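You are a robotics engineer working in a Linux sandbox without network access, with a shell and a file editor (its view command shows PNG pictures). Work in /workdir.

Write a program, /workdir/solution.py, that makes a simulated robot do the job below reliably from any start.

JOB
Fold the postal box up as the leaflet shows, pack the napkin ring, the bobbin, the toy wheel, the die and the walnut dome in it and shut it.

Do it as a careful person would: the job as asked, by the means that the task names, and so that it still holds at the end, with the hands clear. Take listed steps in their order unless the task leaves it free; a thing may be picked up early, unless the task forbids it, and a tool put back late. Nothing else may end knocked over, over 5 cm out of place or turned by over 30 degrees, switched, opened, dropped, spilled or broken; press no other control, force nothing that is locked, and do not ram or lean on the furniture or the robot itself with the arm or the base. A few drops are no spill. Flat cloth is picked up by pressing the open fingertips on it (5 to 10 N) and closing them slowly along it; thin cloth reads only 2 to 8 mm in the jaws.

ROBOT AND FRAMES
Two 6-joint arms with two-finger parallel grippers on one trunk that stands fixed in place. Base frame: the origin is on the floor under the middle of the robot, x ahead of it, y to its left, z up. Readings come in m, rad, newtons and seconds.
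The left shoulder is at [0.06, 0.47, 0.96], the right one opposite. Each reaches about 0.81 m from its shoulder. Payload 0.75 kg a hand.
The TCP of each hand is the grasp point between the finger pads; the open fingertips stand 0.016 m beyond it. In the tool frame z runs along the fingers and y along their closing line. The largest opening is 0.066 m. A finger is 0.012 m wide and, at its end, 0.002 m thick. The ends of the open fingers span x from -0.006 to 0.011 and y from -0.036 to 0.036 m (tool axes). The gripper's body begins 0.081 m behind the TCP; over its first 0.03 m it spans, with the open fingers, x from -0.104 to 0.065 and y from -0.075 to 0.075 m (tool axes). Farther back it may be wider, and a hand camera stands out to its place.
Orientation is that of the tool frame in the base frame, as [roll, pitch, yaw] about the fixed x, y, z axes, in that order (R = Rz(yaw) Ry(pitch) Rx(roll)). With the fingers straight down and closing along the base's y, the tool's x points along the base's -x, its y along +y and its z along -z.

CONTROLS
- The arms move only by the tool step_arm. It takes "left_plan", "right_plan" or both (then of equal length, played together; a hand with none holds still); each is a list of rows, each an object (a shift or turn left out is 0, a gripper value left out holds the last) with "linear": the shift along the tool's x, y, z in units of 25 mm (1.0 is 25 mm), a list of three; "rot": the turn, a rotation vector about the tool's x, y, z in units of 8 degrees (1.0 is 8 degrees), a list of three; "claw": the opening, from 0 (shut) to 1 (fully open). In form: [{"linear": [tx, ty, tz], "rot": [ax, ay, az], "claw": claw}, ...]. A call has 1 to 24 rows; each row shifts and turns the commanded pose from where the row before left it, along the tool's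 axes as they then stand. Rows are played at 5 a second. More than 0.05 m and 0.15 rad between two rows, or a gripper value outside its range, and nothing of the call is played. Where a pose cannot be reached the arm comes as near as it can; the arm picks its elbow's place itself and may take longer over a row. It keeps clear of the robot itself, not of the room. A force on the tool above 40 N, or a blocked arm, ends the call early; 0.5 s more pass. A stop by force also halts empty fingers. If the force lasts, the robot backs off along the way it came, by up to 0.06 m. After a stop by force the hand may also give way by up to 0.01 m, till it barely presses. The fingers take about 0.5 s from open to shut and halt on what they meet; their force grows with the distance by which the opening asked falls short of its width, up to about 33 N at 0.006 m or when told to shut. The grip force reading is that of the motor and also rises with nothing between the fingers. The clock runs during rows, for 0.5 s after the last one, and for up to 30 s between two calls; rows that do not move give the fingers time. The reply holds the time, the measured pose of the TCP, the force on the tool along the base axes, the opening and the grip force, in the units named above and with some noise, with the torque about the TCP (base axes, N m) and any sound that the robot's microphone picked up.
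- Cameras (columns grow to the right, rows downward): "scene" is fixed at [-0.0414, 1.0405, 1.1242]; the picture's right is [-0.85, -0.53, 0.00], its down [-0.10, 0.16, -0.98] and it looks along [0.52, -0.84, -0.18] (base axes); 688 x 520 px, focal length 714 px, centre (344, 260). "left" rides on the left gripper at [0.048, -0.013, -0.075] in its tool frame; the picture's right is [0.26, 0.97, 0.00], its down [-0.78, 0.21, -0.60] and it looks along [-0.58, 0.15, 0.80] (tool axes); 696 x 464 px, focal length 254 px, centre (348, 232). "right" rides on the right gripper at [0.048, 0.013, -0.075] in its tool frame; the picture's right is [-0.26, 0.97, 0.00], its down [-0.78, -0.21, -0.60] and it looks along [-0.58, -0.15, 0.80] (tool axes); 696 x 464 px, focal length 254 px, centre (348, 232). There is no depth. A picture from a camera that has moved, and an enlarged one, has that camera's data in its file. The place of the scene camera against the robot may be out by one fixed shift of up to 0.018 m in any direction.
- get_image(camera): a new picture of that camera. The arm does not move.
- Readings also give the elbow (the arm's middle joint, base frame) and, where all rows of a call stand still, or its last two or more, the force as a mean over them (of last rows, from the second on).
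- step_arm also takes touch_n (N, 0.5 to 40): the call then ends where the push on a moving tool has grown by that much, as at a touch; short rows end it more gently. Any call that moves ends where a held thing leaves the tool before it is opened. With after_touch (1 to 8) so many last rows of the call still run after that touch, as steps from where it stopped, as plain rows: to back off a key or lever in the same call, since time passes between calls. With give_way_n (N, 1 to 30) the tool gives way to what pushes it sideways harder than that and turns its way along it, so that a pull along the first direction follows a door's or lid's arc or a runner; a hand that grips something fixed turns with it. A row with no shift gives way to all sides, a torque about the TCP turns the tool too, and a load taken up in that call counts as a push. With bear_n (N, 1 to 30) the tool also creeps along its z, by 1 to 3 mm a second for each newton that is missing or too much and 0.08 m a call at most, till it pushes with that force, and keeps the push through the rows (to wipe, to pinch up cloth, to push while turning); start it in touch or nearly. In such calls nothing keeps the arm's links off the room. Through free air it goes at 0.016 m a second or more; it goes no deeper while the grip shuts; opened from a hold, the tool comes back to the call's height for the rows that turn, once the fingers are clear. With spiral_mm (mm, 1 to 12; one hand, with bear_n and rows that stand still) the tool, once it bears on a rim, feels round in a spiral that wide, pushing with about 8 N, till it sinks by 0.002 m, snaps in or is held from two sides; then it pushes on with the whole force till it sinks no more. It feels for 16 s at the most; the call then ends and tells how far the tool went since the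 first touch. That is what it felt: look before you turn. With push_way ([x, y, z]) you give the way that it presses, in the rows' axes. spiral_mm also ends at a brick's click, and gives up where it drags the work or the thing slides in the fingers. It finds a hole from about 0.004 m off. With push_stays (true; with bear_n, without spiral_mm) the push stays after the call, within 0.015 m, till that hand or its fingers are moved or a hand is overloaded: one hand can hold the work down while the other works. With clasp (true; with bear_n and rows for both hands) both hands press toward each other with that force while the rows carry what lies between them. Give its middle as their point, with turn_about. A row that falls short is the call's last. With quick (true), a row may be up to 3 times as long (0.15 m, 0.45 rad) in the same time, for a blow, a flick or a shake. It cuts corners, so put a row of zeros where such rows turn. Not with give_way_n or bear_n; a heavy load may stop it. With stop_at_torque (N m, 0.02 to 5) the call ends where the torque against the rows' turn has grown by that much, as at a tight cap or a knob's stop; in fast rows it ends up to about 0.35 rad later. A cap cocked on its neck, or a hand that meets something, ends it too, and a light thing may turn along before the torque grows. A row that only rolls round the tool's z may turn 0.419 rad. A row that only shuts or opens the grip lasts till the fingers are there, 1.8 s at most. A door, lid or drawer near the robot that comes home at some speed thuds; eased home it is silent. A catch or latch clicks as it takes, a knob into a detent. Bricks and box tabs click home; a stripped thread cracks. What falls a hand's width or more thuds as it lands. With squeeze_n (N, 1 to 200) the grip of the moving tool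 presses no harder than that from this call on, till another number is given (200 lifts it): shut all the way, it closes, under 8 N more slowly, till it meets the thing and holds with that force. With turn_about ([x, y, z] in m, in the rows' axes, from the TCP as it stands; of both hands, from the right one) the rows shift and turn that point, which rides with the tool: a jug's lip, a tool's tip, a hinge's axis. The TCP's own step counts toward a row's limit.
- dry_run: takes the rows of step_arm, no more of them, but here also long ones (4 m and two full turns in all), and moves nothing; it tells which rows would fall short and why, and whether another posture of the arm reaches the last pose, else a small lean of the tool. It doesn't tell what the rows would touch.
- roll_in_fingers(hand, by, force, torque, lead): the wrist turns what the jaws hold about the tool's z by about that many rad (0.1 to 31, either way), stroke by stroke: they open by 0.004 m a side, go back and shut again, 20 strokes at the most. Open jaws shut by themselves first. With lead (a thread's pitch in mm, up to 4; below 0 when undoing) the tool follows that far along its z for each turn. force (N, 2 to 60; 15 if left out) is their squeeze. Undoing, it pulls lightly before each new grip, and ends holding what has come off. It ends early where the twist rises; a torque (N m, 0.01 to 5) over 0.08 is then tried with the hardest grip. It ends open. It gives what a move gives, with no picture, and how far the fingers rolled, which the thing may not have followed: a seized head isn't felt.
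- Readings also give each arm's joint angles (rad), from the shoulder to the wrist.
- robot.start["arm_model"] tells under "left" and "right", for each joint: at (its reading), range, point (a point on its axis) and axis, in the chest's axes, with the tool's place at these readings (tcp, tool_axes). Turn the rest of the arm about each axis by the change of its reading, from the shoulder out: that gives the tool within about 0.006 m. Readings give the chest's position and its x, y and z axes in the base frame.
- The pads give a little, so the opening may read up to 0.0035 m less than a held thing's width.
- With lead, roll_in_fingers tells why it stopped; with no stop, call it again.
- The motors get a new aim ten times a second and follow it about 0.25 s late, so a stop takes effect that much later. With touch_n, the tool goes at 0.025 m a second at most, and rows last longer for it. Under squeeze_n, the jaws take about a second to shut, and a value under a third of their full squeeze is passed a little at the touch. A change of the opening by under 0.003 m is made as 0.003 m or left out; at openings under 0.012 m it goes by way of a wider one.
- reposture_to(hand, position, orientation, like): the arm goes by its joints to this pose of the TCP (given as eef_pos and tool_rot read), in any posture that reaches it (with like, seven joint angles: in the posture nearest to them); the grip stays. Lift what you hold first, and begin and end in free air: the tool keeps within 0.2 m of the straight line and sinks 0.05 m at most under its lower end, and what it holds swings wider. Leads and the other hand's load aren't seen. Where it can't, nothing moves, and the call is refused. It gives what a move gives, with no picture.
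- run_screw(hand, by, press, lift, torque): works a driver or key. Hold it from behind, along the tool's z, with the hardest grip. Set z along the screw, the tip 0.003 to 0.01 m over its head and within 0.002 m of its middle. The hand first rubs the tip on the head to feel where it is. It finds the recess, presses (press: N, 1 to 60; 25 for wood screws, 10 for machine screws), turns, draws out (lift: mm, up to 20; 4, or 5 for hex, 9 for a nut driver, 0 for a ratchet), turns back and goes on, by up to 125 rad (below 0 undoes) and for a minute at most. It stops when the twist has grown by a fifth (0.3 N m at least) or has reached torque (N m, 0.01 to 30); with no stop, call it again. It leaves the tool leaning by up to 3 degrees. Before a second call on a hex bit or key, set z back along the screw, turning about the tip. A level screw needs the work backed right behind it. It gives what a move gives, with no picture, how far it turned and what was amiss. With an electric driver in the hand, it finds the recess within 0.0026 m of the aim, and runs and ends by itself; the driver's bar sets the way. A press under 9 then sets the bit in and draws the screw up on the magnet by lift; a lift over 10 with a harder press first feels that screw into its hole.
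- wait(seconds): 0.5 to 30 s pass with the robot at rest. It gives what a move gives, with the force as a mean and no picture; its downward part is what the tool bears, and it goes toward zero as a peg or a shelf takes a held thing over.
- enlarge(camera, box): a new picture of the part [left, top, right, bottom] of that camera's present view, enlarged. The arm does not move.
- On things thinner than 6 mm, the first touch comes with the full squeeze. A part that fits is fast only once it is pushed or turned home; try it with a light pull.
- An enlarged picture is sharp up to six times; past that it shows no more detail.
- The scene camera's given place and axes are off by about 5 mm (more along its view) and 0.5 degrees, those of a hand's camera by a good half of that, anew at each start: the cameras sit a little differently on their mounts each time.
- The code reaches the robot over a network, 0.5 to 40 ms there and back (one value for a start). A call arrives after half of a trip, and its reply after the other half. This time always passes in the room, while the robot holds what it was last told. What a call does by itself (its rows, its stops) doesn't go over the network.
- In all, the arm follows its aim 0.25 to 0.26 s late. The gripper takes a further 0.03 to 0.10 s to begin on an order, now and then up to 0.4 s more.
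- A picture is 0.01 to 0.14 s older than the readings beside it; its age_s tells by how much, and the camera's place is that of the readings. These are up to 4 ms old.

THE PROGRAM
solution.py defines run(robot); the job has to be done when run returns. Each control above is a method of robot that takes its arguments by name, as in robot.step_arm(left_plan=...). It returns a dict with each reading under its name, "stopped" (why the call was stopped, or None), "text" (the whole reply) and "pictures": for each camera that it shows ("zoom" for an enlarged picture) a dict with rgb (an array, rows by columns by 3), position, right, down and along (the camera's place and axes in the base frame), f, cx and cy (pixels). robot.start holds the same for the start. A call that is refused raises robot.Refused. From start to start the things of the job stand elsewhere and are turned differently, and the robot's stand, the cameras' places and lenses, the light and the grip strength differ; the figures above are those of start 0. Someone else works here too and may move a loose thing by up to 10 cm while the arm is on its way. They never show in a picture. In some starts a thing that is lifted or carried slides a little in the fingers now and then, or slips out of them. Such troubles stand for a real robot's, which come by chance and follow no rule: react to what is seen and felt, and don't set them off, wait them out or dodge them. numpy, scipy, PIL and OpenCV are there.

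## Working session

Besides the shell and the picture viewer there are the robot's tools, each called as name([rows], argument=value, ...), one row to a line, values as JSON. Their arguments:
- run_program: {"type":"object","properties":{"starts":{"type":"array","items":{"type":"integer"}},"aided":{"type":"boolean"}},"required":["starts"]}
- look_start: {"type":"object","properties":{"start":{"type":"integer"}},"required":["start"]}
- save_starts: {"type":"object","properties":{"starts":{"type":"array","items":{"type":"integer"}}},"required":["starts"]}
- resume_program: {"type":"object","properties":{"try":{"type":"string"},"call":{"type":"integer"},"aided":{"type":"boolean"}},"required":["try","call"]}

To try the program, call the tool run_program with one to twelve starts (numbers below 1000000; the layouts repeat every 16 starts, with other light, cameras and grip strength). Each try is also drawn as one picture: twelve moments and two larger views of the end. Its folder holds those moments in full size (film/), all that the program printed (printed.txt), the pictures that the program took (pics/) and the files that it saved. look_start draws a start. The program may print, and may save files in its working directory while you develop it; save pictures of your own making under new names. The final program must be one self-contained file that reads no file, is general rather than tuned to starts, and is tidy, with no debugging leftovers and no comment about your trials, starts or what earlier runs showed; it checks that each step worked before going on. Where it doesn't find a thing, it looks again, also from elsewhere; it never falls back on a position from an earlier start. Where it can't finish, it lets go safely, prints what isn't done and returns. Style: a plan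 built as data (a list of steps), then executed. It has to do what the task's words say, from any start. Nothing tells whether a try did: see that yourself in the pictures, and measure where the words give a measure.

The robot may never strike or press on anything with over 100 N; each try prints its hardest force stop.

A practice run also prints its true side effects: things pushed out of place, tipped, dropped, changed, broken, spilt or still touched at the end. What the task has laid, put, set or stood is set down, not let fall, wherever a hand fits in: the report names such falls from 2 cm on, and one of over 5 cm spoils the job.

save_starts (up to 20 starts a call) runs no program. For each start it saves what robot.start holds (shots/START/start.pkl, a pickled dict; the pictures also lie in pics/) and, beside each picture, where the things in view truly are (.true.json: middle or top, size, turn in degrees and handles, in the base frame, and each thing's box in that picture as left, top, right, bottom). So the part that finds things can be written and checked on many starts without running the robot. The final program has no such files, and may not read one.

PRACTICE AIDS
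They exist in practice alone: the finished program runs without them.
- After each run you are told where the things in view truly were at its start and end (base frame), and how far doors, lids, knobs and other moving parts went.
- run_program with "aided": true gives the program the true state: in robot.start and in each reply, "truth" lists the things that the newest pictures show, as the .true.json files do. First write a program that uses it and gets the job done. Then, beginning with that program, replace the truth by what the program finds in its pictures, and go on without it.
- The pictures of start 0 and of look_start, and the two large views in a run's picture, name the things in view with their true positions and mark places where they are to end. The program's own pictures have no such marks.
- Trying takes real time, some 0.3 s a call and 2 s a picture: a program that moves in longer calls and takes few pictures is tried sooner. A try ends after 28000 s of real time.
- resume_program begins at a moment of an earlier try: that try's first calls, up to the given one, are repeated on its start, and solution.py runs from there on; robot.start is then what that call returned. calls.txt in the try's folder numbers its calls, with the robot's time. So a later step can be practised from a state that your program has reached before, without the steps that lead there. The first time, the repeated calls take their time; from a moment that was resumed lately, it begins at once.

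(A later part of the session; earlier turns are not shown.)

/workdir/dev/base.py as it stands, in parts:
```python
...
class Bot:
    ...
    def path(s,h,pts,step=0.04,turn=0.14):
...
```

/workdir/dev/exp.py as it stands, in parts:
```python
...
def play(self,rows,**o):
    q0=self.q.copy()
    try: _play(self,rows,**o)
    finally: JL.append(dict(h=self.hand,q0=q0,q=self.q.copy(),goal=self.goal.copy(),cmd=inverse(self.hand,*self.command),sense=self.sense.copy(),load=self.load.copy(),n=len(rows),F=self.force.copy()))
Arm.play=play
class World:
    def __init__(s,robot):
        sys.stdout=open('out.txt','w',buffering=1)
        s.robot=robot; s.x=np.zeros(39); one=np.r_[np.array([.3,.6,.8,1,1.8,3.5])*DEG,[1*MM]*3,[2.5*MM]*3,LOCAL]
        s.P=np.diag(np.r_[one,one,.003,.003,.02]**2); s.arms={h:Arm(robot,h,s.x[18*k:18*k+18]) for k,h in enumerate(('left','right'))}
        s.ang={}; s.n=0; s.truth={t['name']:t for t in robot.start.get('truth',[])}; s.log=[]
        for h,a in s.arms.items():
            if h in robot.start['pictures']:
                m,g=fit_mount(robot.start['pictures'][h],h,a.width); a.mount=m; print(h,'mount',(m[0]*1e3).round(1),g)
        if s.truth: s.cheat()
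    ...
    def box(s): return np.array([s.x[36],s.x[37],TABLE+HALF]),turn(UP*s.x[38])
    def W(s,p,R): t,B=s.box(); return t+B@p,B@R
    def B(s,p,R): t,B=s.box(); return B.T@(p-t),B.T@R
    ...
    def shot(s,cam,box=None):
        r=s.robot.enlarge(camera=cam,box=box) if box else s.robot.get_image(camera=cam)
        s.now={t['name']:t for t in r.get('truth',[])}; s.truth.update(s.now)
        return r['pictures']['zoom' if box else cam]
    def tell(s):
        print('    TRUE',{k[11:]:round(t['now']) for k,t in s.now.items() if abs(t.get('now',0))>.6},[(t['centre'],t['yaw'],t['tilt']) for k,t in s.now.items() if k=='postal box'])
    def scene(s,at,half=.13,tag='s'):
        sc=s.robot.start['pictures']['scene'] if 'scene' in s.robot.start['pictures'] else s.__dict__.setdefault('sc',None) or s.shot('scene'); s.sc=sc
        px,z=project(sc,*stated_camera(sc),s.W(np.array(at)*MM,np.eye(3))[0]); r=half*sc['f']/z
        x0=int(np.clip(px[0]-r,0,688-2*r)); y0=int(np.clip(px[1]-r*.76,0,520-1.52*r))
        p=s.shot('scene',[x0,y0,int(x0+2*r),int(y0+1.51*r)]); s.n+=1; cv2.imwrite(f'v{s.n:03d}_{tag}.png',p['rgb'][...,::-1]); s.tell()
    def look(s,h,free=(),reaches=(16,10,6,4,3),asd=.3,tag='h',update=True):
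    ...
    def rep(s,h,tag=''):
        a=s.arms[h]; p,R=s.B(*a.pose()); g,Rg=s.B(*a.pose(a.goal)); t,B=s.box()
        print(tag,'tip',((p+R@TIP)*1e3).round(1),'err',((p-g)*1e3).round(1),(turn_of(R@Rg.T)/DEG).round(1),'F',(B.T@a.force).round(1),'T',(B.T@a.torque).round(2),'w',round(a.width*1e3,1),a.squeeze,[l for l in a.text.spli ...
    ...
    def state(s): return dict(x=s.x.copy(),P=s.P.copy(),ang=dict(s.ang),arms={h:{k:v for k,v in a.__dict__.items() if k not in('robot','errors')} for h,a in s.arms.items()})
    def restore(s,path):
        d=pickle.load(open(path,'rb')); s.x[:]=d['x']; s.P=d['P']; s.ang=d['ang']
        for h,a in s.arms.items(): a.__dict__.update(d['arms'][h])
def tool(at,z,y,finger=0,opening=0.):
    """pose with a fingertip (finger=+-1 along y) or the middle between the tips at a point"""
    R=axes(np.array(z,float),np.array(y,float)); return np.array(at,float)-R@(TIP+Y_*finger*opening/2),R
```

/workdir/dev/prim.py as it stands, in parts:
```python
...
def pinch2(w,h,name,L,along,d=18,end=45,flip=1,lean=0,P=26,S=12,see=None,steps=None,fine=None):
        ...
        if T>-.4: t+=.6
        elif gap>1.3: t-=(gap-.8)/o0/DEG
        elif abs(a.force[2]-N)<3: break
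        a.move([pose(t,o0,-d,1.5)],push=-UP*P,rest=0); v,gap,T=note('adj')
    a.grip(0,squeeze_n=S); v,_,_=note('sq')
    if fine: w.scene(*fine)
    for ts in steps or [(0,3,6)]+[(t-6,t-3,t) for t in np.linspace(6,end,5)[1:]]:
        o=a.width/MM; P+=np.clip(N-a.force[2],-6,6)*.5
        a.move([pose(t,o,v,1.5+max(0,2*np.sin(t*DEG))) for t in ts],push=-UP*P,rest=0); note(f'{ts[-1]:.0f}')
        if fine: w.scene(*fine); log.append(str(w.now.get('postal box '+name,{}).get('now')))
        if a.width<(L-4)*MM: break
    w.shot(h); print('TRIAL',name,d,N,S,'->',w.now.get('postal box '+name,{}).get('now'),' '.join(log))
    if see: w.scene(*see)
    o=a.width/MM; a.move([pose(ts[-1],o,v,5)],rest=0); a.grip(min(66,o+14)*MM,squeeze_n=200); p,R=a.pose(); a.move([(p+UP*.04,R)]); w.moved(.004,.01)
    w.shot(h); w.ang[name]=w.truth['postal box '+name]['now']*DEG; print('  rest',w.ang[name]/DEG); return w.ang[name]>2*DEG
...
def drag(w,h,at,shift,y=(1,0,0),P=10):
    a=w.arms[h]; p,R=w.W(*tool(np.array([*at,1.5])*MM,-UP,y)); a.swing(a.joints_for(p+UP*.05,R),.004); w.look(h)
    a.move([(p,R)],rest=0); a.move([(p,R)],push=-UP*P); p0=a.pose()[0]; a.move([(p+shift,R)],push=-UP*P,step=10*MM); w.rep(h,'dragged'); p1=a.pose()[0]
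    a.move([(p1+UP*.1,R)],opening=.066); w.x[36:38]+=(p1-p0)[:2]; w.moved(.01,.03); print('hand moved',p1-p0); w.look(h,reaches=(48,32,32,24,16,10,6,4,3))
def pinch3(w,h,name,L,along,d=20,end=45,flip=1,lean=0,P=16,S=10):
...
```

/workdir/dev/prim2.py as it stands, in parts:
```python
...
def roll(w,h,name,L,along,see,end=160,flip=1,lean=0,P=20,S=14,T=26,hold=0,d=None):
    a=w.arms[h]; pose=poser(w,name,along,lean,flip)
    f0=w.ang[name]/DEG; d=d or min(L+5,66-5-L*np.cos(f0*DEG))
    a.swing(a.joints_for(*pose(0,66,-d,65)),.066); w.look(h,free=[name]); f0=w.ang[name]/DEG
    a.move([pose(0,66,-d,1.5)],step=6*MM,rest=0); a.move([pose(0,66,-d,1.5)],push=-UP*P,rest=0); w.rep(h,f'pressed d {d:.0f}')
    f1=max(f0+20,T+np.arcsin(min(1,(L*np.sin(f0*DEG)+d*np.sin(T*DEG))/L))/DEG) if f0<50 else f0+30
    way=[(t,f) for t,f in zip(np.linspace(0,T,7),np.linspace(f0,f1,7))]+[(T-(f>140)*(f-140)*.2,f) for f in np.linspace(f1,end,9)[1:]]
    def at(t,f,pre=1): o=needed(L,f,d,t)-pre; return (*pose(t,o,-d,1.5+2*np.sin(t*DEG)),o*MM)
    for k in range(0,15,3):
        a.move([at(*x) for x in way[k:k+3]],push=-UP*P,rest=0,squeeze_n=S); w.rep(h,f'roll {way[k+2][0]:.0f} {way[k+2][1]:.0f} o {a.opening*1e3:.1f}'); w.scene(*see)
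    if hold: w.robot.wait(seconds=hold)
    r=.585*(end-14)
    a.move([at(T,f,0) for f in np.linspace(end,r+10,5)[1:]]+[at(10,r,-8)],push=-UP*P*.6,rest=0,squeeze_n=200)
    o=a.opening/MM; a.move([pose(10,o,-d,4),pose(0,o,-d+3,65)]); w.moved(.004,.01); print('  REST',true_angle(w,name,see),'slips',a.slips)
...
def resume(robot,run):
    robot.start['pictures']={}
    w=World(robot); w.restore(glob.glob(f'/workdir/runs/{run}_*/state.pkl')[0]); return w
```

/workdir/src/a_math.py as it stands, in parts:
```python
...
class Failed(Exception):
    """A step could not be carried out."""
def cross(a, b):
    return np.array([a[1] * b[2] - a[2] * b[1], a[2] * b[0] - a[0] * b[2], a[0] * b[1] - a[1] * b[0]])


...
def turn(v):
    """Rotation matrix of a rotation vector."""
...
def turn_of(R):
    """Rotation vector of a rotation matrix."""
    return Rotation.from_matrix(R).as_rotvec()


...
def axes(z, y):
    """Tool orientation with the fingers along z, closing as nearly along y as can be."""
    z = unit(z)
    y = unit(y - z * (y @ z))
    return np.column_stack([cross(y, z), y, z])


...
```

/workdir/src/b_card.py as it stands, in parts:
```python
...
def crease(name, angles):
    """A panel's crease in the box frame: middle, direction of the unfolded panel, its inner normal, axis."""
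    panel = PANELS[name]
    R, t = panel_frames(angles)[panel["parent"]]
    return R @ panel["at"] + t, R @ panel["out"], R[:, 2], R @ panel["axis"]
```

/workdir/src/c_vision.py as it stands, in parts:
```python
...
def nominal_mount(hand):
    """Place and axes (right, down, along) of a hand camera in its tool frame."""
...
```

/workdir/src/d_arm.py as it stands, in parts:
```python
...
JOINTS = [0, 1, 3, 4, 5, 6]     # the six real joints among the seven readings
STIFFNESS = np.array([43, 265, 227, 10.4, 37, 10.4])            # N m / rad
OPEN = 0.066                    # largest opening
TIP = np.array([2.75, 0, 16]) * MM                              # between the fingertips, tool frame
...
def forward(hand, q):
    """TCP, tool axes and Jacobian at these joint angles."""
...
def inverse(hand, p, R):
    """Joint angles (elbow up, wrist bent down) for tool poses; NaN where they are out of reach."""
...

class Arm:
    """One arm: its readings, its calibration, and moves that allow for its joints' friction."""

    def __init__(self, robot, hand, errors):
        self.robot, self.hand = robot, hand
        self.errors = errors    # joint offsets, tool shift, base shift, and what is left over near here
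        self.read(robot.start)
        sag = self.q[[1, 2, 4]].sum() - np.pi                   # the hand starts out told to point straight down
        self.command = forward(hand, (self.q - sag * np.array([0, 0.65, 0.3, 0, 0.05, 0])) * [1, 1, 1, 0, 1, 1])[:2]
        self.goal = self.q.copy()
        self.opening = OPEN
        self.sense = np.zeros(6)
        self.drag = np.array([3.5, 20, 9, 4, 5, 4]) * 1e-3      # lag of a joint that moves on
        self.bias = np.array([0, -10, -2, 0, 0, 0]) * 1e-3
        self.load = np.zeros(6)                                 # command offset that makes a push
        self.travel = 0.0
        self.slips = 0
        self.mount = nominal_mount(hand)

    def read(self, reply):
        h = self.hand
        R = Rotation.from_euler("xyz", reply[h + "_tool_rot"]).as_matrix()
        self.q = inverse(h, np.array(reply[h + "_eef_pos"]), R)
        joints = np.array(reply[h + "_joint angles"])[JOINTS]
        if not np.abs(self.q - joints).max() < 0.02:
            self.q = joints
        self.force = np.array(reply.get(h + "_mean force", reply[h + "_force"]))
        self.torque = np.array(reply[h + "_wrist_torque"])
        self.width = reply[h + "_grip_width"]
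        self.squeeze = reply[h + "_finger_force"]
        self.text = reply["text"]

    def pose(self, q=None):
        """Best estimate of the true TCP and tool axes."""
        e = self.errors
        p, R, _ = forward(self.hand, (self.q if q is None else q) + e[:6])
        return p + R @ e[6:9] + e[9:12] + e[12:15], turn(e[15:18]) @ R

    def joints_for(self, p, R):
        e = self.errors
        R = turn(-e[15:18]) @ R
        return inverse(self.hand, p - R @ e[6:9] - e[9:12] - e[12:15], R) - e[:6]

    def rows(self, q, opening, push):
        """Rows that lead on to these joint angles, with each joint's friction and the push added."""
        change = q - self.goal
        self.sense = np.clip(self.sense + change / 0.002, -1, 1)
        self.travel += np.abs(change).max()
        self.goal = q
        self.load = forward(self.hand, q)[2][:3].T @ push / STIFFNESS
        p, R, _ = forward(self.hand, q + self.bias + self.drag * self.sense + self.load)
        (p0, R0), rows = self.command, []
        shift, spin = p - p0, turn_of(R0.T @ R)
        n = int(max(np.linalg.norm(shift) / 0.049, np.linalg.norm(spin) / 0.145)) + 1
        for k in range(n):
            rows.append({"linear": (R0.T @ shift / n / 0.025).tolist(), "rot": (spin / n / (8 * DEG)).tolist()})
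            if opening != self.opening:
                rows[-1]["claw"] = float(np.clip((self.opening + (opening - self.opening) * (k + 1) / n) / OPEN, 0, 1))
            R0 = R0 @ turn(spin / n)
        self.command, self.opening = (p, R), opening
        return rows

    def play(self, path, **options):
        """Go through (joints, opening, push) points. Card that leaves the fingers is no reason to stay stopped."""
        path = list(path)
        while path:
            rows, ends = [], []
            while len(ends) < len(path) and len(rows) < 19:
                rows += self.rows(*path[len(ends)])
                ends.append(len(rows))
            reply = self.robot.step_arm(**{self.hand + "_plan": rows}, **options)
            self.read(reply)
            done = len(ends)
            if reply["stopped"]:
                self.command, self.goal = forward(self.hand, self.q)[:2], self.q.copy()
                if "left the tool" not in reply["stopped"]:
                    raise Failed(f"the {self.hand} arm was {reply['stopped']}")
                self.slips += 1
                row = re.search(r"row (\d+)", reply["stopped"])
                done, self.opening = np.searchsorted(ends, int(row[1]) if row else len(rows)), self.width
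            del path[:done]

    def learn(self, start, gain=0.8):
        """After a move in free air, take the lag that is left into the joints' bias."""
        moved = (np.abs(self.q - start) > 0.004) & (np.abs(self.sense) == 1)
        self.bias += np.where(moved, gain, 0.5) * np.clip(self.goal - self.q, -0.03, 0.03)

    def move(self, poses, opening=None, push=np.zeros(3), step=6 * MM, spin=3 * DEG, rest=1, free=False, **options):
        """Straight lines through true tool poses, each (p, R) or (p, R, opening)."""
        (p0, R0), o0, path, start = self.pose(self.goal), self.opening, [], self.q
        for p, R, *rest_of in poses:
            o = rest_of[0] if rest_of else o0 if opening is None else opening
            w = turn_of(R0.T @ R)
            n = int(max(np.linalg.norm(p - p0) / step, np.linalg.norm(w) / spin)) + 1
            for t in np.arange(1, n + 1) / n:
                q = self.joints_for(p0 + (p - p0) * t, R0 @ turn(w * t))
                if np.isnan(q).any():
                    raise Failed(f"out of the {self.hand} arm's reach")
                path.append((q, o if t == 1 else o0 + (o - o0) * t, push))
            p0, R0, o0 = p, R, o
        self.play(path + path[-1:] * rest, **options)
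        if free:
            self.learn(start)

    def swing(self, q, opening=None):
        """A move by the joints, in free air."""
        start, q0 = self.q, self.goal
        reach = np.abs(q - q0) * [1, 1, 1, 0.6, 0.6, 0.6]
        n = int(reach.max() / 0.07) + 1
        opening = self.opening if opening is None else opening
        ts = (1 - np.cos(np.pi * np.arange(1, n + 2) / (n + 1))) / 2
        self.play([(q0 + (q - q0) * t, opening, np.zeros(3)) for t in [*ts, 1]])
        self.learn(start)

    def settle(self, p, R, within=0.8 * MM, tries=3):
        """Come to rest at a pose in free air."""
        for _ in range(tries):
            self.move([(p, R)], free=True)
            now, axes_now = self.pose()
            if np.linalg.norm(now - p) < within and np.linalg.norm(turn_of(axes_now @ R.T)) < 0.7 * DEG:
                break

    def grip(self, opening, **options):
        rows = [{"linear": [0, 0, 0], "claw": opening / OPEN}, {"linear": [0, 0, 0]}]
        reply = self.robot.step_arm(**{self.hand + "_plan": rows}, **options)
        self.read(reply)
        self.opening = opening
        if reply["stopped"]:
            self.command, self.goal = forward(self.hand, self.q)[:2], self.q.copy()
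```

run_program(starts=[14])

```text
start 14: the program ran to its end; ended at 149 s after 194 calls; force stops 0; side effects: none; picture: runs/022_start14/film.png
truly, at the start (base frame, m): postal box middle [0.531, -0.196, 0.741], turned -175.0 degrees; napkin ring middle [0.456, 0.033, 0.754], turned -90.0 degrees; postal box inside top [0.531, -0.197, 0.743], turned -175.0 degrees; bobbin middle [0.549, 0.169, 0.756], turned -86.0 degrees; toy wheel middle [0.604, 0.059, 0.75], turned -82.0 degrees; die middle [0.572, 0.23, 0.755], turned -72.0 degrees; walnut dome middle [0.642, 0.137, 0.754], turned -84.0 degrees; postal box right side middle [0.428, -0.205, 0.741], turned to 0.0 degrees (shut 90.0, open 0.0); postal box right front ear middle [0.418, -0.095, 0.741], turned to -0.0 degrees (shut 90.0, open 0.0); postal box right back ear middle [0.438, -0.312, 0.741], turned to 0.0 degrees (shut 90.0, open 0.0); postal box front wall middle [0.521, -0.088, 0.741], turned to -0.0 degrees (shut 90.0, open 0.0); postal box wall top middle [0.519, -0.063, 0.741], turned to 0.0 degrees (shut 90.0, open 0.0); postal box inner wall middle [0.517, -0.039, 0.741], turned to 0.0 degrees (shut 90.0, open 0.0); postal box back wall middle [0.54, -0.304, 0.741], turned to -0.0 degrees (shut 90.0, open 0.0); brass corner pin middle [0.347, 0.433, 0.788], turned -90.0 degrees; brass corner pin middle [0.299, 0.433, 0.788], turned -90.0 degrees
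truly, at the end (base frame, m): postal box middle [0.531, -0.196, 0.741], turned -175.0 degrees; napkin ring middle [0.456, 0.033, 0.754], turned -90.0 degrees; postal box inside top [0.531, -0.197, 0.743], turned -175.0 degrees; bobbin middle [0.549, 0.169, 0.756], turned -86.0 degrees; toy wheel middle [0.604, 0.059, 0.75], turned -82.0 degrees; die middle [0.572, 0.23, 0.755], turned -72.0 degrees; walnut dome middle [0.642, 0.137, 0.754], turned -84.0 degrees; postal box lid flap middle [0.558, -0.504, 0.741], turned to 0.0 degrees (shut 90.0, open 0.0); postal box lid middle [0.549, -0.406, 0.741], turned to 0.0 degrees (shut 90.0, open 0.0); postal box left lid wing middle [0.643, -0.401, 0.741], turned to 0.0 degrees (shut 90.0, open 0.0); postal box right lid wing middle [0.457, -0.417, 0.741], turned to 0.0 degrees (shut 90.0, open 0.0); postal box back wall middle [0.54, -0.304, 0.741], turned to -0.0 degrees (shut 90.0, open 0.0); postal box left back ear middle [0.643, -0.294, 0.741], turned to 0.0 degrees (shut 90.0, open 0.0); brass corner pin middle [0.347, 0.433, 0.788], turned -90.0 degrees; postal box right back ear middle [0.438, -0.312, 0.741], turned to 0.0 degrees (shut 90.0, open 0.0); brass corner pin middle [0.299, 0.433, 0.788], turned -90.0 degrees
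truly, parts that move: postal box right side turns from 90 (shut) to 0 (open) degrees: 0 at the start, 0 to 0 on the way, 0 at the end; postal box right front ear turns from 90 (shut) to 0 (open) degrees: -0 at the start, -0 to -0 on the way, -0 at the end; postal box right back ear turns from 90 (shut) to 0 (open) degrees: 0 at the start, 0 to 0 on the way, 0 at the end; postal box front wall turns from 90 (shut) to 0 (open) degrees: -0 at the start, -0 to -0 on the way, -0 at the end; postal box wall top turns from 90 (shut) to 0 (open) degrees: 0 at the start, 0 to 0 on the way, 0 at the end; postal box inner wall turns from 90 (shut) to 0 (open) degrees: 0 at the start, 0 to 0 on the way, 0 at the end; postal box back wall turns from 90 (shut) to 0 (open) degrees: -0 at the start, -0 to -0 on the way, -0 at the end; postal box lid flap turns from 90 (shut) to 0 (open) degrees: 0 at the start, 0 to 0 on the way, 0 at the end
```

```bash
cd /workdir; cat > dev/id3.py <<'E'
import sys; sys.path.insert(0,'/workdir/dev')
from exp import *
d=pickle.load(open(glob.glob('/workdir/runs/022_*/id.pkl')[0],'rb'))
for k,(tag,N,c,q,F,T,g) in enumerate(d):
    if k%2: continue
    p,R,J=forward('right',q); tau=-J.T@np.r_[F,T]; f=lambda v,n=0:' '.join(f'{x:5.{n}f}' for x in v)
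    print(tag[:2],f'{N:2d}','lag',f((c-q)*1e3),'| tau',f(tau[1:3],1),f(tau[[0,3,4]],2),'| F',f(F),'|',f(((p+R@TIP)-(0,-.6,.74))*1e3,1))
E
python3 dev/id3.py | tr -s ' '
```

```text
do 0 lag -2 4 6 -7 -10 4 | tau 0.5 0.7 -0.10 -0.02 0.21 | F 2 -0 1 | 461.6 1.9 63.3
do 0 lag -3 4 4 -7 -9 3 | tau 1.3 1.1 -0.27 -0.10 0.20 | F 2 0 3 | 461.2 2.1 54.5
do 0 lag -3 4 4 -7 -8 6 | tau 0.7 0.6 -0.13 -0.00 0.10 | F 1 -0 2 | 461.1 2.1 46.4
do 0 lag -2 2 6 -7 -9 4 | tau 0.7 0.5 0.14 0.04 0.01 | F 1 -0 2 | 461.6 1.7 38.3
do 0 lag -2 4 4 -8 -9 7 | tau 1.3 1.1 -0.12 -0.04 0.17 | F 2 -0 3 | 461.2 1.8 30.5
do 0 lag -2 1 4 -6 -7 6 | tau 0.3 0.3 -0.17 -0.07 -0.03 | F 1 0 1 | 461.0 1.6 21.4
do 0 lag -2 2 4 -7 -5 7 | tau 1.1 0.9 -0.21 -0.06 0.13 | F 2 0 2 | 461.4 1.6 13.5
do 0 lag -2 2 4 -6 -8 4 | tau 0.8 0.8 0.04 -0.01 0.20 | F 1 -0 1 | 461.1 1.7 5.9
ra 0 lag -2 4 1 -7 -4 5 | tau 0.8 0.6 -0.12 0.03 0.09 | F 1 -0 2 | 460.9 1.7 1.9
ra 4 lag -1 7 2 -10 4 8 | tau 2.5 1.5 -0.08 0.02 0.22 | F 1 -0 6 | 460.6 1.7 -0.3
ra 8 lag -1 12 7 -11 2 9 | tau 4.7 2.7 0.65 0.22 0.30 | F 1 -2 10 | 460.7 1.7 -0.3
ra 12 lag -0 19 9 -11 5 10 | tau 6.2 3.5 0.14 0.04 0.33 | F 1 -1 14 | 460.7 1.6 -0.4
ra 16 lag -1 26 12 -10 5 8 | tau 8.3 5.4 0.43 0.10 0.84 | F 4 -2 18 | 460.7 1.6 -0.4
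ra 20 lag -1 32 16 -10 5 8 | tau 9.9 6.9 -0.01 0.02 1.19 | F 6 -2 20 | 460.7 1.6 -0.4
ra 20 lag 0 32 17 -13 4 11 | tau 9.4 6.6 -0.00 0.06 1.17 | F 6 -2 20 | 460.7 1.6 -0.4
ra 16 lag 1 25 13 -14 4 13 | tau 8.9 5.8 -0.27 -0.11 0.84 | F 5 -1 19 | 460.7 1.6 -0.4
ra 12 lag 1 19 10 -14 4 13 | tau 6.6 3.8 -0.22 -0.10 0.33 | F 2 -0 15 | 460.7 1.6 -0.4
ra 8 lag -1 12 7 -11 2 9 | tau 4.4 2.5 -0.17 -0.10 0.33 | F 1 0 10 | 460.6 1.7 -0.3
ra 4 lag -1 6 3 -11 2 9 | tau 3.7 2.0 -0.20 -0.01 0.23 | F 0 0 8 | 460.7 1.7 -0.3
ra 8 lag 1 12 6 -14 4 13 | tau 5.1 2.8 0.32 0.11 0.25 | F 1 -1 12 | 460.7 1.7 -0.4
ra 12 lag 1 19 10 -14 3 15 | tau 5.9 3.4 0.33 0.08 0.39 | F 1 -1 13 | 460.7 1.7 -0.3
ra 14 lag 1 22 11 -14 4 15 | tau 7.5 4.9 0.17 -0.01 0.72 | F 4 -2 16 | 460.7 1.6 -0.4
ra 14 lag -3 18 20 -8 -4 4 | tau 9.1 6.2 -0.06 -0.03 1.12 | F 5 -2 19 | 460.9 1.7 -0.4
ra 14 lag -5 18 23 -7 -5 -3 | tau 9.2 7.0 -0.03 -0.18 1.70 | F 7 -2 19 | 461.0 2.0 -0.1
ra 14 lag -5 19 25 -11 -6 4 | tau 8.6 6.7 -0.26 -0.32 1.79 | F 7 -2 17 | 461.0 2.6 0.3
ra 14 lag -6 20 22 -20 2 9 | tau 8.6 6.6 -0.24 -0.39 1.81 | F 6 -1 18 | 461.6 3.2 0.4
ra 14 lag -6 20 24 -24 -1 19 | tau 8.4 6.8 -0.81 -0.54 1.64 | F 7 -0 17 | 462.5 4.2 0.7
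ra 14 lag -2 28 2 -47 20 33 | tau 5.8 4.5 -1.06 -0.51 1.30 | F 5 1 11 | 458.2 3.6 0.5
ra 14 lag 1 29 1 -37 18 28 | tau 5.8 3.7 -0.46 -0.32 0.93 | F 2 1 12 | 457.8 2.7 0.4
ra 14 lag -1 28 3 -17 11 9 | tau 5.9 3.4 -0.42 -0.27 0.63 | F 1 1 13 | 457.5 2.3 0.1
ra 14 lag 2 29 -1 -17 13 11 | tau 6.4 2.5 0.33 0.02 -0.17 | F -2 0 16 | 457.4 1.8 0.0
ra 14 lag 1 28 0 -9 5 8 | tau 6.0 1.9 -0.07 -0.05 -0.59 | F -3 1 16 | 457.3 1.7 -0.2
ta 14 lag -4 31 -5 -6 10 5 | tau 6.3 1.8 0.36 0.14 -0.78 | F -4 0 17 | 457.4 1.9 0.0
ta 14 lag -8 30 0 -15 -1 2 | tau 6.7 1.9 -0.65 -0.39 -1.01 | F -3 3 18 | 457.8 2.3 0.5
ta 14 lag -14 32 1 -19 -6 -3 | tau 7.4 1.2 -1.85 -1.08 -2.13 | F -4 6 21 | 458.0 2.3 1.0
ta 14 lag -18 37 -1 -27 -7 -5 | tau 8.4 1.7 -2.38 -1.50 -2.43 | F -3 7 23 | 458.3 2.2 1.6
ta 14 lag -11 27 11 -38 -24 1 | tau 11.2 3.7 -2.20 -1.96 -2.59 | F -0 6 29 | 458.7 1.7 1.2
ta 14 lag -5 23 15 -33 -26 5 | tau 10.6 3.7 -1.60 -1.41 -1.94 | F -1 4 28 | 458.3 1.8 1.1
ta 14 lag -1 20 17 -27 -25 12 | tau 9.8 3.7 -0.35 -0.58 -1.25 | F -2 1 25 | 458.0 1.8 0.3
ta 14 lag 4 20 15 -23 -17 19 | tau 9.5 3.9 0.07 -0.11 -0.77 | F -1 0 24 | 457.7 1.7 -0.3
up 0 lag 3 -1 1 -13 -13 8 | tau 4.5 -0.0 0.07 -0.02 -1.45 | F -6 2 14 | 457.8 1.5 -0.3
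up 0 lag 2 -20 1 -12 -0 7 | tau -0.7 -0.7 0.40 0.11 -0.13 | F -1 -0 -1 | 456.5 2.0 -0.3
up 0 lag 2 -39 1 -13 5 8 | tau -0.3 1.1 0.21 0.09 0.92 | F 4 -2 -3 | 454.0 3.0 -0.0
up 0 lag 2 -41 0 -14 1 8 | tau -0.8 0.2 -0.07 0.02 0.45 | F 2 -0 -3 | 452.7 3.7 6.9
up 0 lag 2 -42 -0 -14 -0 8 | tau -0.5 0.5 0.20 0.08 0.54 | F 2 -1 -2 | 452.5 3.9 14.5
up 0 lag 2 -41 -3 -14 2 7 | tau -0.7 -0.1 0.36 0.13 0.25 | F 0 -1 -2 | 452.3 3.9 22.2
up 0 lag 2 -39 -6 -13 2 8 | tau -0.7 0.0 0.04 0.01 0.36 | F 1 -0 -2 | 452.0 4.2 30.6
up 0 lag 2 -41 -7 -13 0 9 | tau -0.9 -0.4 0.17 0.05 0.16 | F 0 -0 -2 | 451.1 4.3 37.4
do 0 lag 5 -4 13 -13 -12 5 | tau 1.3 0.9 0.78 0.27 0.15 | F 1 -2 2 | 600.7 -0.3 61.6
do 0 lag 4 -6 16 -13 -13 4 | tau 0.7 0.7 0.35 0.11 0.20 | F 2 -1 1 | 601.2 0.1 53.5
do 0 lag 3 -1 7 -11 -8 3 | tau 1.1 0.9 0.03 -0.04 0.24 | F 2 -0 2 | 600.4 0.6 45.2
do 0 lag 3 -4 5 -12 -9 4 | tau 0.3 -0.2 0.39 0.10 -0.34 | F -1 -0 1 | 599.1 0.8 35.4
do 0 lag 3 -3 6 -13 -8 4 | tau 1.2 0.5 0.09 -0.01 -0.14 | F -0 -0 2 | 599.8 0.9 28.2
do 0 lag 3 -5 8 -12 -11 3 | tau 0.4 -0.4 -0.24 -0.09 -0.57 | F -2 1 2 | 599.5 1.1 19.5
do 0 lag 3 -4 9 -12 -12 3 | tau 1.2 0.4 -0.09 -0.04 -0.29 | F -1 0 3 | 599.9 1.1 12.2
do 0 lag 3 -5 10 -12 -13 4 | tau 1.2 0.4 0.09 -0.00 -0.25 | F -0 0 2 | 600.0 1.0 4.3
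ra 0 lag 2 -4 7 -11 -8 3 | tau 0.9 0.5 0.04 0.03 -0.03 | F 1 -0 2 | 600.1 1.0 -0.1
ra 4 lag 2 5 10 -11 -4 3 | tau 7.2 3.6 0.60 0.23 -0.11 | F 0 -1 13 | 600.3 0.9 -0.4
ra 8 lag 1 15 13 -7 -2 0 | tau 7.2 3.2 0.43 0.12 -0.30 | F -2 -0 14 | 600.3 0.8 -0.4
ra 12 lag 2 26 11 -9 5 2 | tau 11.6 7.5 -0.21 -0.05 1.46 | F 8 -2 18 | 600.2 0.8 -0.4
ra 16 lag 1 36 13 -7 7 0 | tau 12.4 7.4 0.29 0.04 1.11 | F 6 -2 20 | 600.2 0.8 -0.3
ra 20 lag 1 45 17 -7 8 0 | tau 13.9 8.3 -0.46 -0.11 1.33 | F 7 -1 22 | 600.1 0.8 -0.3
ra 20 lag 1 45 17 -7 8 0 | tau 13.3 8.3 0.35 0.14 1.57 | F 8 -3 21 | 600.1 0.9 -0.2
ra 16 lag 1 35 16 -7 3 -0 | tau 8.9 4.5 0.61 0.18 0.16 | F -0 -1 16 | 600.2 0.9 -0.1
ra 12 lag 1 25 13 -8 1 0 | tau 9.4 5.6 0.29 0.19 0.89 | F 4 -2 15 | 600.2 0.9 -0.2
ra 8 lag 1 15 12 -7 -2 0 | tau 5.4 3.1 0.40 0.12 0.34 | F 2 -1 9 | 600.2 0.9 -0.2
ra 4 lag 0 7 7 -6 -2 -1 | tau 5.4 2.3 0.03 0.03 -0.25 | F -2 0 10 | 600.2 0.9 -0.3
ra 8 lag 1 15 13 -6 -2 -1 | tau 9.0 4.9 0.15 0.16 0.37 | F 2 -1 16 | 600.3 0.8 -0.4
ra 12 lag 1 25 14 -8 1 1 | tau 10.8 6.4 0.33 0.11 0.84 | F 5 -2 18 | 600.2 0.8 -0.3
ra 14 lag 1 29 17 -6 2 -0 | tau 12.3 7.3 0.49 0.21 1.02 | F 6 -2 20 | 600.3 0.8 -0.4
ra 14 lag -0 22 33 -6 -12 -3 | tau 12.1 7.7 -0.13 -0.04 1.47 | F 7 -2 20 | 600.1 0.7 -0.2
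ra 14 lag -2 22 35 -6 -10 -0 | tau 11.8 7.8 0.39 0.00 1.76 | F 7 -2 19 | 600.4 1.0 -0.0
ra 14 lag -5 26 27 -3 3 -8 | tau 11.3 8.4 0.06 -0.17 2.52 | F 10 -2 17 | 600.2 1.5 -0.0
ra 14 lag -3 26 27 -14 6 4 | tau 11.6 8.9 -0.26 -0.37 2.83 | F 11 -2 17 | 600.1 1.6 -0.1
ra 14 lag -3 24 35 -17 -2 4 | tau 11.2 8.9 0.03 -0.45 2.96 | F 10 -2 16 | 600.4 2.1 0.3
ra 14 lag -2 36 6 -18 19 6 | tau 8.3 5.5 -0.76 -0.45 1.57 | F 4 1 13 | 597.1 1.9 0.3
ra 14 lag 0 36 4 -20 16 8 | tau 8.4 4.3 -0.55 -0.28 0.60 | F -0 1 15 | 597.1 1.8 0.1
ra 14 lag 0 38 -1 -13 17 4 | tau 8.6 4.2 -0.04 -0.10 0.24 | F -1 0 16 | 597.0 1.5 -0.1
ra 14 lag 2 38 -1 -14 11 8 | tau 8.6 3.8 0.09 -0.03 -0.22 | F -2 0 16 | 596.9 1.3 -0.2
ra 14 lag 4 37 -1 -13 5 8 | tau 8.7 2.8 0.05 0.08 -1.36 | F -6 1 18 | 597.0 1.2 -0.4
ta 14 lag -5 35 4 -3 -2 -7 | tau 8.6 2.6 0.23 0.08 -1.57 | F -7 1 18 | 597.1 1.4 -0.4
ta 14 lag -9 33 12 -16 -13 -7 | tau 8.7 1.8 -0.93 -0.51 -2.51 | F -10 4 20 | 597.2 1.4 0.1
ta 14 lag -15 37 8 -22 -11 -9 | tau 9.6 2.3 -1.57 -1.08 -2.70 | F -10 5 22 | 597.3 1.2 0.5
ta 14 lag -21 45 -0 -29 -7 -10 | tau 10.3 2.4 -2.87 -1.82 -3.33 | F -10 8 23 | 597.3 1.3 0.9
ta 14 lag -14 30 24 -47 -30 -6 | tau 14.7 6.5 -2.45 -2.58 -1.48 | F 1 4 28 | 597.2 0.8 0.8
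ta 14 lag -8 26 27 -40 -31 6 | tau 13.2 6.1 -1.28 -1.60 -0.91 | F 1 2 24 | 597.1 1.2 0.3
ta 14 lag -4 27 22 -28 -22 4 | tau 12.6 5.9 -0.65 -0.85 -0.68 | F 1 1 23 | 597.3 1.1 -0.1
ta 14 lag 1 32 10 -17 -7 8 | tau 12.8 6.2 -0.74 -0.40 -0.30 | F 1 1 23 | 597.0 1.0 -0.4
up 0 lag 2 2 -6 -9 -8 9 | tau 3.3 0.3 0.56 0.22 -1.33 | F -5 0 8 | 597.1 1.3 -0.3
up 0 lag 2 -12 -5 -10 5 10 | tau 1.0 -0.3 0.64 0.28 -0.69 | F -4 -0 3 | 597.0 1.4 -0.2
up 0 lag 2 -26 -6 -10 6 10 | tau -0.1 0.4 0.05 0.06 0.49 | F 2 -1 -1 | 594.1 2.1 -0.0
up 0 lag 2 -39 -6 -11 5 9 | tau -0.6 0.0 -0.10 -0.06 0.38 | F 1 -0 -2 | 591.4 3.2 0.6
up 0 lag 2 -50 -7 -11 4 9 | tau -1.2 -0.6 0.28 0.14 0.09 | F -0 -0 -2 | 589.0 3.6 2.6
up 0 lag 2 -52 -6 -10 3 9 | tau -1.6 -1.0 0.40 0.15 -0.09 | F -1 -0 -3 | 589.1 3.7 9.9
up 0 lag 2 -50 -10 -12 5 10 | tau -1.2 -0.9 0.57 0.22 -0.15 | F -2 -1 -2 | 589.0 3.9 17.6
up 0 lag 1 -50 -5 -10 1 8 | tau -0.5 -0.3 -0.05 -0.00 0.01 | F -0 0 -1 | 590.1 3.7 26.9
```

```bash
cd /workdir; python3 - <<'E'
s=open('src/d_arm.py').read()
s=s[:s.index("class Arm:")]+'''class Arm:
    """One arm: its readings, its calibration, and moves that allow for its joints' friction."""

    def __init__(self, robot, hand, errors):
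        self.robot, self.hand = robot, hand
        self.errors = errors    # joint offsets, tool shift, base shift, and what is left over near here
        self.read(robot.start)
        sag = self.q[[1, 2, 4]].sum() - np.pi                   # the hand starts out told to point straight down
        self.command = forward(hand, (self.q - sag * np.array([0, 0.65, 0.3, 0, 0.05, 0])) * [1, 1, 1, 0, 1, 1])[:2]
        self.goal = self.q.copy()
        self.opening = OPEN
        self.sense = np.zeros(6)                                # the way that each joint last moved
        self.bias = np.array([0, -18, 0, 0, 0, 0]) * 1e-3       # lag that is left in free air
        self.trim = np.zeros(6)                                 # lag that is left under a press
        self.boost = 0.0                                        # force that a press has fallen short by
        self.travel = 0.0
        self.mount = nominal_mount(hand)

    def read(self, reply):
        h = self.hand
        R = Rotation.from_euler("xyz", reply[h + "_tool_rot"]).as_matrix()
        self.q = inverse(h, np.array(reply[h + "_eef_pos"]), R)
        joints = np.array(reply[h + "_joint angles"])[JOINTS]
        if not np.abs(self.q - joints).max() < 0.02:
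            self.q = joints
        self.force = np.array(reply.get(h + "_mean force", reply[h + "_force"]))
        self.torque = np.array(reply[h + "_wrist_torque"])
        self.width = reply[h + "_grip_width"]
        self.squeeze = reply[h + "_finger_force"]
        self.text = reply["text"]

    def pose(self, q=None):
        """Best estimate of the true TCP and tool axes."""
        e = self.errors
        p, R, _ = forward(self.hand, (self.q if q is None else q) + e[:6])
        return p + R @ e[6:9] + e[9:12] + e[12:15], turn(e[15:18]) @ R

    def tip(self, finger=0):
        """Where a fingertip (1 or -1 along the tool's y), or the point between them, is."""
        p, R = self.pose()
        return p + R @ (TIP + Y_ * finger * self.width / 2)

    def joints_for(self, p, R):
        e = self.errors
        R = turn(-e[15:18]) @ R
        return inverse(self.hand, p - R @ e[6:9] - e[9:12] - e[12:15], R) - e[:6]

    def rows(self, q, opening, force=0.0, finger=0):
        """Rows that lead on to these joint angles, with what friction and a press on a fingertip ask for."""
        change = q - self.goal
        self.sense = np.clip(self.sense + change / 0.002, -1, 1)
        self.travel += np.abs(change).max()
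        self.goal = q
        aim = q + self.bias + DRAG * self.sense
        if force:
            _, R, J = forward(self.hand, q)
            load = -J.T @ np.r_[UP, cross(R @ (TIP + Y_ * finger * opening / 2), UP)] / STIFFNESS
            aim += load * force + load * self.boost * [1, 1, 1, 0, 0, 0] + self.trim
            aim += min(force / 14, 1) * (PRESSED_BIAS + (PRESSED_DRAG - DRAG) * self.sense)
        p, R, _ = forward(self.hand, aim)
        (p0, R0), rows = self.command, []
        shift, spin = p - p0, turn_of(R0.T @ R)
        n = int(max(np.linalg.norm(shift) / 0.049, np.linalg.norm(spin) / 0.145)) + 1
        for k in range(n):
            rows.append({"linear": (R0.T @ shift / n / 0.025).tolist(), "rot": (spin / n / (8 * DEG)).tolist()})
            if opening != self.opening:
                rows[-1]["claw"] = float(np.clip((self.opening + (opening - self.opening) * (k + 1) / n) / OPEN, 0, 1))
            R0 = R0 @ turn(spin / n)
        self.command, self.opening = (p, R), opening
        return rows

    def play(self, path, **options):
        """Go through a list of aims. Card that leaves the fingers is no reason to stay stopped."""
        path = list(path)
        while path:
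            rows, ends = [], []
            while len(ends) < len(path) and len(rows) < 19:
                rows += self.rows(*path[len(ends)])
                ends.append(len(rows))
            reply = self.robot.step_arm(**{self.hand + "_plan": rows}, **options)
            self.read(reply)
            done = len(ends)
            if reply["stopped"]:
                self.command, self.goal = forward(self.hand, self.q)[:2], self.q.copy()
                if "left the tool" not in reply["stopped"]:
                    raise Failed(f"the {self.hand} arm was {reply['stopped']}")
                row = re.search(r"row (\\d+)", reply["stopped"])
                done, self.opening = np.searchsorted(ends, int(row[1]) if row else len(rows)), self.width
            del path[:done]

    def line(self, poses, opening, step, spin):
        """Joint angles and openings along straight lines through poses, each (p, R) or (p, R, opening)."""
        (p0, R0), o0, path = self.pose(self.goal), self.opening, []
        for p, R, *given in poses:
            o = given[0] if given else o0 if opening is None else opening
            w = turn_of(R0.T @ R)
            n = int(max(np.linalg.norm(p - p0) / step, np.linalg.norm(w) / spin)) + 1
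            for t in np.arange(1, n + 1) / n:
                q = self.joints_for(p0 + (p - p0) * t, R0 @ turn(w * t))
                if np.isnan(q).any():
                    raise Failed(f"out of the {self.hand} arm's reach")
                path.append((q, o if t == 1 else o0 + (o - o0) * t))
            p0, R0, o0 = p, R, o
        return path

    def learn(self, start):
        """After a move in free air, take the lag that is left into the joints' bias."""
        moved = (np.abs(self.q - start) > 0.004) & (np.abs(self.sense) == 1)
        self.bias += np.where(moved, 0.8, 0.5) * np.clip(self.goal - self.q, -0.03, 0.03)

    def move(self, poses, opening=None, step=6 * MM, spin=3 * DEG, rest=1, free=False, **options):
        """Go along straight lines through true tool poses."""
        start, path = self.q, self.line(poses, opening, step, spin)
        self.trim, self.boost = np.zeros(6), 0.0
        self.play(path + path[-1:] * rest, **options)
        if free:
            self.learn(start)

    def press(self, poses, force, finger=0, opening=None, step=6 * MM, spin=3 * DEG, **options):
        """Go through poses while a fingertip bears down; what is amiss is made up for in the next call."""
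        if not self.trim.any():
            self.sense[1:3] = 0
        self.play([(*point, force, finger) for point in self.line(poses, opening, step, spin)], **options)
        J, miss = forward(self.hand, self.q)[2], self.goal - self.q
        miss -= np.linalg.lstsq(J, np.eye(6)[2] * (J[2] @ miss), rcond=0.01)[0]
        self.trim = np.clip(self.trim + 0.6 * miss, -0.06, 0.06)
        self.boost = np.clip(self.boost + 0.6 * (force - self.force[2]), -10, 10)

    def swing(self, q, opening=None):
        """A move by the joints, in free air."""
        start, q0 = self.q, self.goal
        reach = np.abs(q - q0) * [1, 1, 1, 0.6, 0.6, 0.6]
        n = int(reach.max() / 0.07) + 1
        opening = self.opening if opening is None else opening
        ts = (1 - np.cos(np.pi * np.arange(1, n + 2) / (n + 1))) / 2
        self.play([(q0 + (q - q0) * t, opening) for t in [*ts, 1]])
        self.learn(start)

    def settle(self, p, R, within=0.8 * MM, tries=3):
        """Come to rest at a pose in free air."""
        for _ in range(tries):
            self.move([(p, R)], free=True)
            now, axes_now = self.pose()
            if np.linalg.norm(now - p) < within and np.linalg.norm(turn_of(axes_now @ R.T)) < 0.7 * DEG:
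                break

    def grip(self, opening, **options):
        rows = [{"linear": [0, 0, 0], "claw": opening / OPEN}, {"linear": [0, 0, 0]}]
        reply = self.robot.step_arm(**{self.hand + "_plan": rows}, **options)
        self.read(reply)
        self.opening = opening
        if reply["stopped"]:
            self.command, self.goal = forward(self.hand, self.q)[:2], self.q.copy()
'''
s=s.replace("OPEN = 0.066 ","DRAG = np.array([2, 20, 7, 3, 5, 3]) * 1e-3                     # lag of a joint that moves on, rad\nPRESSED_DRAG = np.array([2, 10, 5, 3, 5, 3]) * 1e-3             # the same while a press takes the arm's weight\nPRESSED_BIAS = np.array([0, 16, -6, 0, 0, 0]) * 1e-3\nOPEN = 0.066 ")
open('src/d_arm.py','w').write(s)
s=open('dev/exp.py').read()
s=s.replace(",load=self.load.copy()",",T=self.torque.copy(),aim=rows[-1][1:]")
open('dev/exp.py','w').write(s)
E
cat > dev/prim3.py <<'E'
from exp import *
LEN={'side':43,'wing':35,'flap':34,'inner wall':40,'front wall':43}
def length(n): return [v for k,v in LEN.items() if k in n][0]
def needed(L,phi,d,t):
    e=np.array([np.cos(phi*DEG),np.sin(phi*DEG)]); n=np.array([e[1],-e[0]])
    Q=np.r_[np.linspace(0,L,200)[:,None]*e+1.5*n,[L*e-1.5*n]]-(-d,1.5)
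    x=Q@(np.cos(t*DEG),np.sin(t*DEG)); h=Q@(-np.sin(t*DEG),np.cos(t*DEG))
    return (x-np.tan(5.5*DEG)*h)[h>=0].max()
class Lever:
    def __init__(s,w,name,along=0,flip=1,lean=0,h='right',see=None,free=None):
        s.w,s.h,s.a,s.name,s.flip,s.lean=w,h,w.arms[h],name,flip,lean; s.free=free or [name]
        at,s.out,s.up,s.axis=crease(name,w.ang); s.at=at+s.axis*along*MM; s.L=length(name); s.see=see; s.log=[]
    def pose(s,t,o,v,z=None):
        T=turn(s.axis*t*DEG); R=axes(T@-s.up,s.flip*(T@s.out))@turn(Y_*s.lean*DEG)
        z=1.5+max(0,2*np.sin(t*DEG))+4.8*abs(np.sin(s.lean*DEG)) if z is None else z
        return s.w.W(s.at+(s.out*v+s.up*z)*MM-R@(TIP-Y_*s.flip*o*MM/2),R)
    def tips(s):
        f=lambda k:(s.w.B(s.a.tip(k*s.flip),np.eye(3))[0]-s.at)/MM
        i,o=f(-1),f(1); return i@s.out,i@s.up,o@s.out,o@s.up,i@s.axis
    def note(s,tag,shot=False):
        a=s.a; i=s.tips(); T=(s.w.box()[1].T@a.torque)@s.axis; F=s.w.box()[1].T@a.force
        e=turn_of(a.pose()[1]@a.pose(a.goal)[1].T)/DEG
        print(f'   {tag}: in {i[0]:.1f} {i[1]-1.5:.1f} al {i[4]:.1f} out {i[2]:.1f} {i[3]+1.5:.1f} F {F@s.out:.0f} {F@s.axis:.0f} {F[2]:.0f} T {T:.2f} w {a.width/MM:.1f} S {a.squeeze:.0f} e {np.linalg.norm(e):.1f} b {a.boost:.0f}',[l for l in a.text.split('\n') if 'ound' in l] or '')
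        if shot and s.see: s.w.scene(*s.see)
        return i,T
    def hover(s,t,o,d,z):
        a,w=s.a,s.w; a.swing(a.joints_for(*s.pose(t,o,-d,z)),o*MM); w.look(s.h,free=s.free,reaches=(24,16,10,6,4,3))
    def land(s,t,o,d,N):
        a=s.a; a.move([s.pose(t,o,-d)],step=3*MM,rest=0); s.start=a.tip(-s.flip); a.press([s.pose(t,o,-d)],N-4,-s.flip); a.press([s.pose(t,o,-d)],N,-s.flip); return s.note('press')
    def leave(s,t,v,o=66,z=60):
        a,w=s.a,s.w; shift=a.tip(-s.flip)-s.start
        a.press([(*s.pose(t,o,v),o*MM)],8,-s.flip,squeeze_n=200); a.move([s.pose(t*.7,o,v,8),s.pose(0,o,v,z)],step=12*MM,spin=5*DEG); w.moved(.005,.02)
        w.look(s.h,free=s.free,reaches=(32,24,16,10,6,4,3)); print('  REST',{n:round(w.ang[n]/DEG) for n in s.free}); return w.ang[s.name]/DEG
    def pinch(s,first,end,N,S,d=20,z=60):
        a,w,L=s.a,s.w,s.L; o=min(66,L+d+5); d=o-L-5; t=-np.arcsin(2.3/o)/DEG
        print('PINCH',s.name,first,end,N,S,d); s.hover(t,o,d,z)
        a.move([s.pose(t,o,-d,14)],free=True); a.settle(*s.pose(t,o,-d,11),tries=2); w.look(s.h,free=s.free)
        i,T=s.land(t,o,d,N)
        for k in range(4*first):
            gap=i[3]-i[1]+3
            if T>-.4: t+=.6
            elif gap>1.3: t-=(gap-.8)/o/DEG
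            elif abs(a.force[2]-N)<3: break
            a.press([s.pose(t,o,-d)],N,-s.flip); i,T=s.note('adj')
        a.grip(0,squeeze_n=S); v=s.note('sq')[0][0]
        for ts in np.array_split(np.linspace(0,end,int(end/2.6)+1),int(end/7)+1):
            o=a.width/MM
            if o<L*.7: break
            a.press([s.pose(t,o,v) for t in ts],N,-s.flip); s.note(f'{ts[-1]:.0f}')
        w.shot(s.h); w.tell(); peak=w.now.get('postal box '+s.name,{}).get('now',0)
        w.ang[s.name]=max(w.ang.get(s.name,0),.6*(end*1.5-14)*DEG)
        return s.leave(ts[-1],v,z=z)
    def roll(s,end,N=20,S=14,T=26,hold=0):
        a,w,L=s.a,s.w,s.L; s.hover(0,66,min(L+5,61-L*np.cos(w.ang[s.name])),65); f0=w.ang[s.name]/DEG; d=min(L+5,61-L*np.cos(f0*DEG))
        print('ROLL',s.name,round(f0),end,round(d)); a.move([s.pose(0,66,-d,12)],free=True); d=-s.land(0,66,d,N)[0][0]
        f1=max(f0+20,T+np.arcsin(min(1,(L*np.sin(f0*DEG)+d*np.sin(T*DEG))/L))/DEG) if f0<50 else f0+30
        way=[(t,f) for t,f in zip(np.linspace(0,T,7),np.linspace(f0,f1,7))]+[(T-(f>140)*(f-140)*.2,f) for f in np.linspace(f1,end,9)[1:]]
        def at(t,f,pre=1): o=needed(L,f,d,t)-pre; return (*s.pose(t,o,-d),o*MM)
        for k in range(0,15,3):
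            a.press([at(*x) for x in way[k:k+3]],N,-s.flip,squeeze_n=S); s.note(f'{way[k+2][0]:.0f} {way[k+2][1]:.0f} o {a.opening*1e3:.1f}',k>=9)
        if hold: w.robot.wait(seconds=hold)
        r=.585*(end-14); w.ang[s.name]=r*DEG
        a.press([at(T,f,0) for f in np.linspace(end,r+10,5)[1:]],N*.7,-s.flip)
        return s.leave(T*.6,-d)
    def ladder(s,end):
        for k in range(7):
            f=s.w.ang.get(s.name,0)/DEG
            try:
                if f<3: s.pinch(1,16,27,16,16)
                elif f<22: s.pinch(0,40,20,11)
                elif f<.585*(end-14)-4: s.roll(min(end,140) if f<50 else end)
                else: return
            except Failed as e:
                print('FAILED',e); a=s.a; a.grip(.066,squeeze_n=200); p,R=a.pose(); a.move([(p+UP*.04,R)]); s.w.moved()
def drag(w,h,at,shift,y=(1,0,0),P=12):
    a=w.arms[h]; p,R=w.W(*tool(np.array([*at,1.5])*MM,-UP,y)); a.swing(a.joints_for(p+UP*.05,R),.004); w.look(h)
    a.move([(p,R)],rest=0); a.press([(p,R)],P); a.press([(p,R)],P); p0=a.pose()[0]
    for t in np.linspace(0,1,5)[1:]: a.press([(p+shift*t,R)],P,step=10*MM); w.rep(h,'dragged')
    p1=a.pose()[0]; a.move([(p1+UP*.1,R)],opening=.066); w.x[36:38]+=(p1-p0)[:2]; w.moved(.01,.03); print('hand moved',p1-p0); w.look(h,reaches=(48,32,32,24,16,10,6,4,3))
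def resume(robot,run):
    robot.start['pictures']={}
    w=World(robot); w.restore(glob.glob(f'/workdir/runs/{run}_*/state.pkl')[0]); return w
E
cat > solution.py <<'E'
import sys; sys.path.insert(0,'/workdir/dev')
from prim3 import *
def run(robot):
    w=World(robot); a=w.arms['right']; h='right'
    try:
        for at,z,y in (((-.05,0,.16),(0,0,-1),(1,0,0)),((-.12,.03,.12),(.3,-.3,-1),(1,-1,0)),((-.2,0.03,.1),(0,-.3,-1),(0,-1,0)),((-.2,0.05,.08),(0,.3,-1),(0,-1,0))):
            a.swing(a.joints_for(*w.W(*tool(at,z,y)))); w.look(h,reaches=(32,32,24,16,10,6,4,3))
        drag(w,h,(-60,10),np.array([-.015,-.11,0]),y=(0,-1,0))
        Lever(w,'left side',30,-1,10,see=((0,-80,20),.09)).ladder(138)
        Lever(w,'right side',0,1,0,see=((0,80,20),.09)).ladder(138)
    finally: w.done()
E
```

```text
(no output)
```

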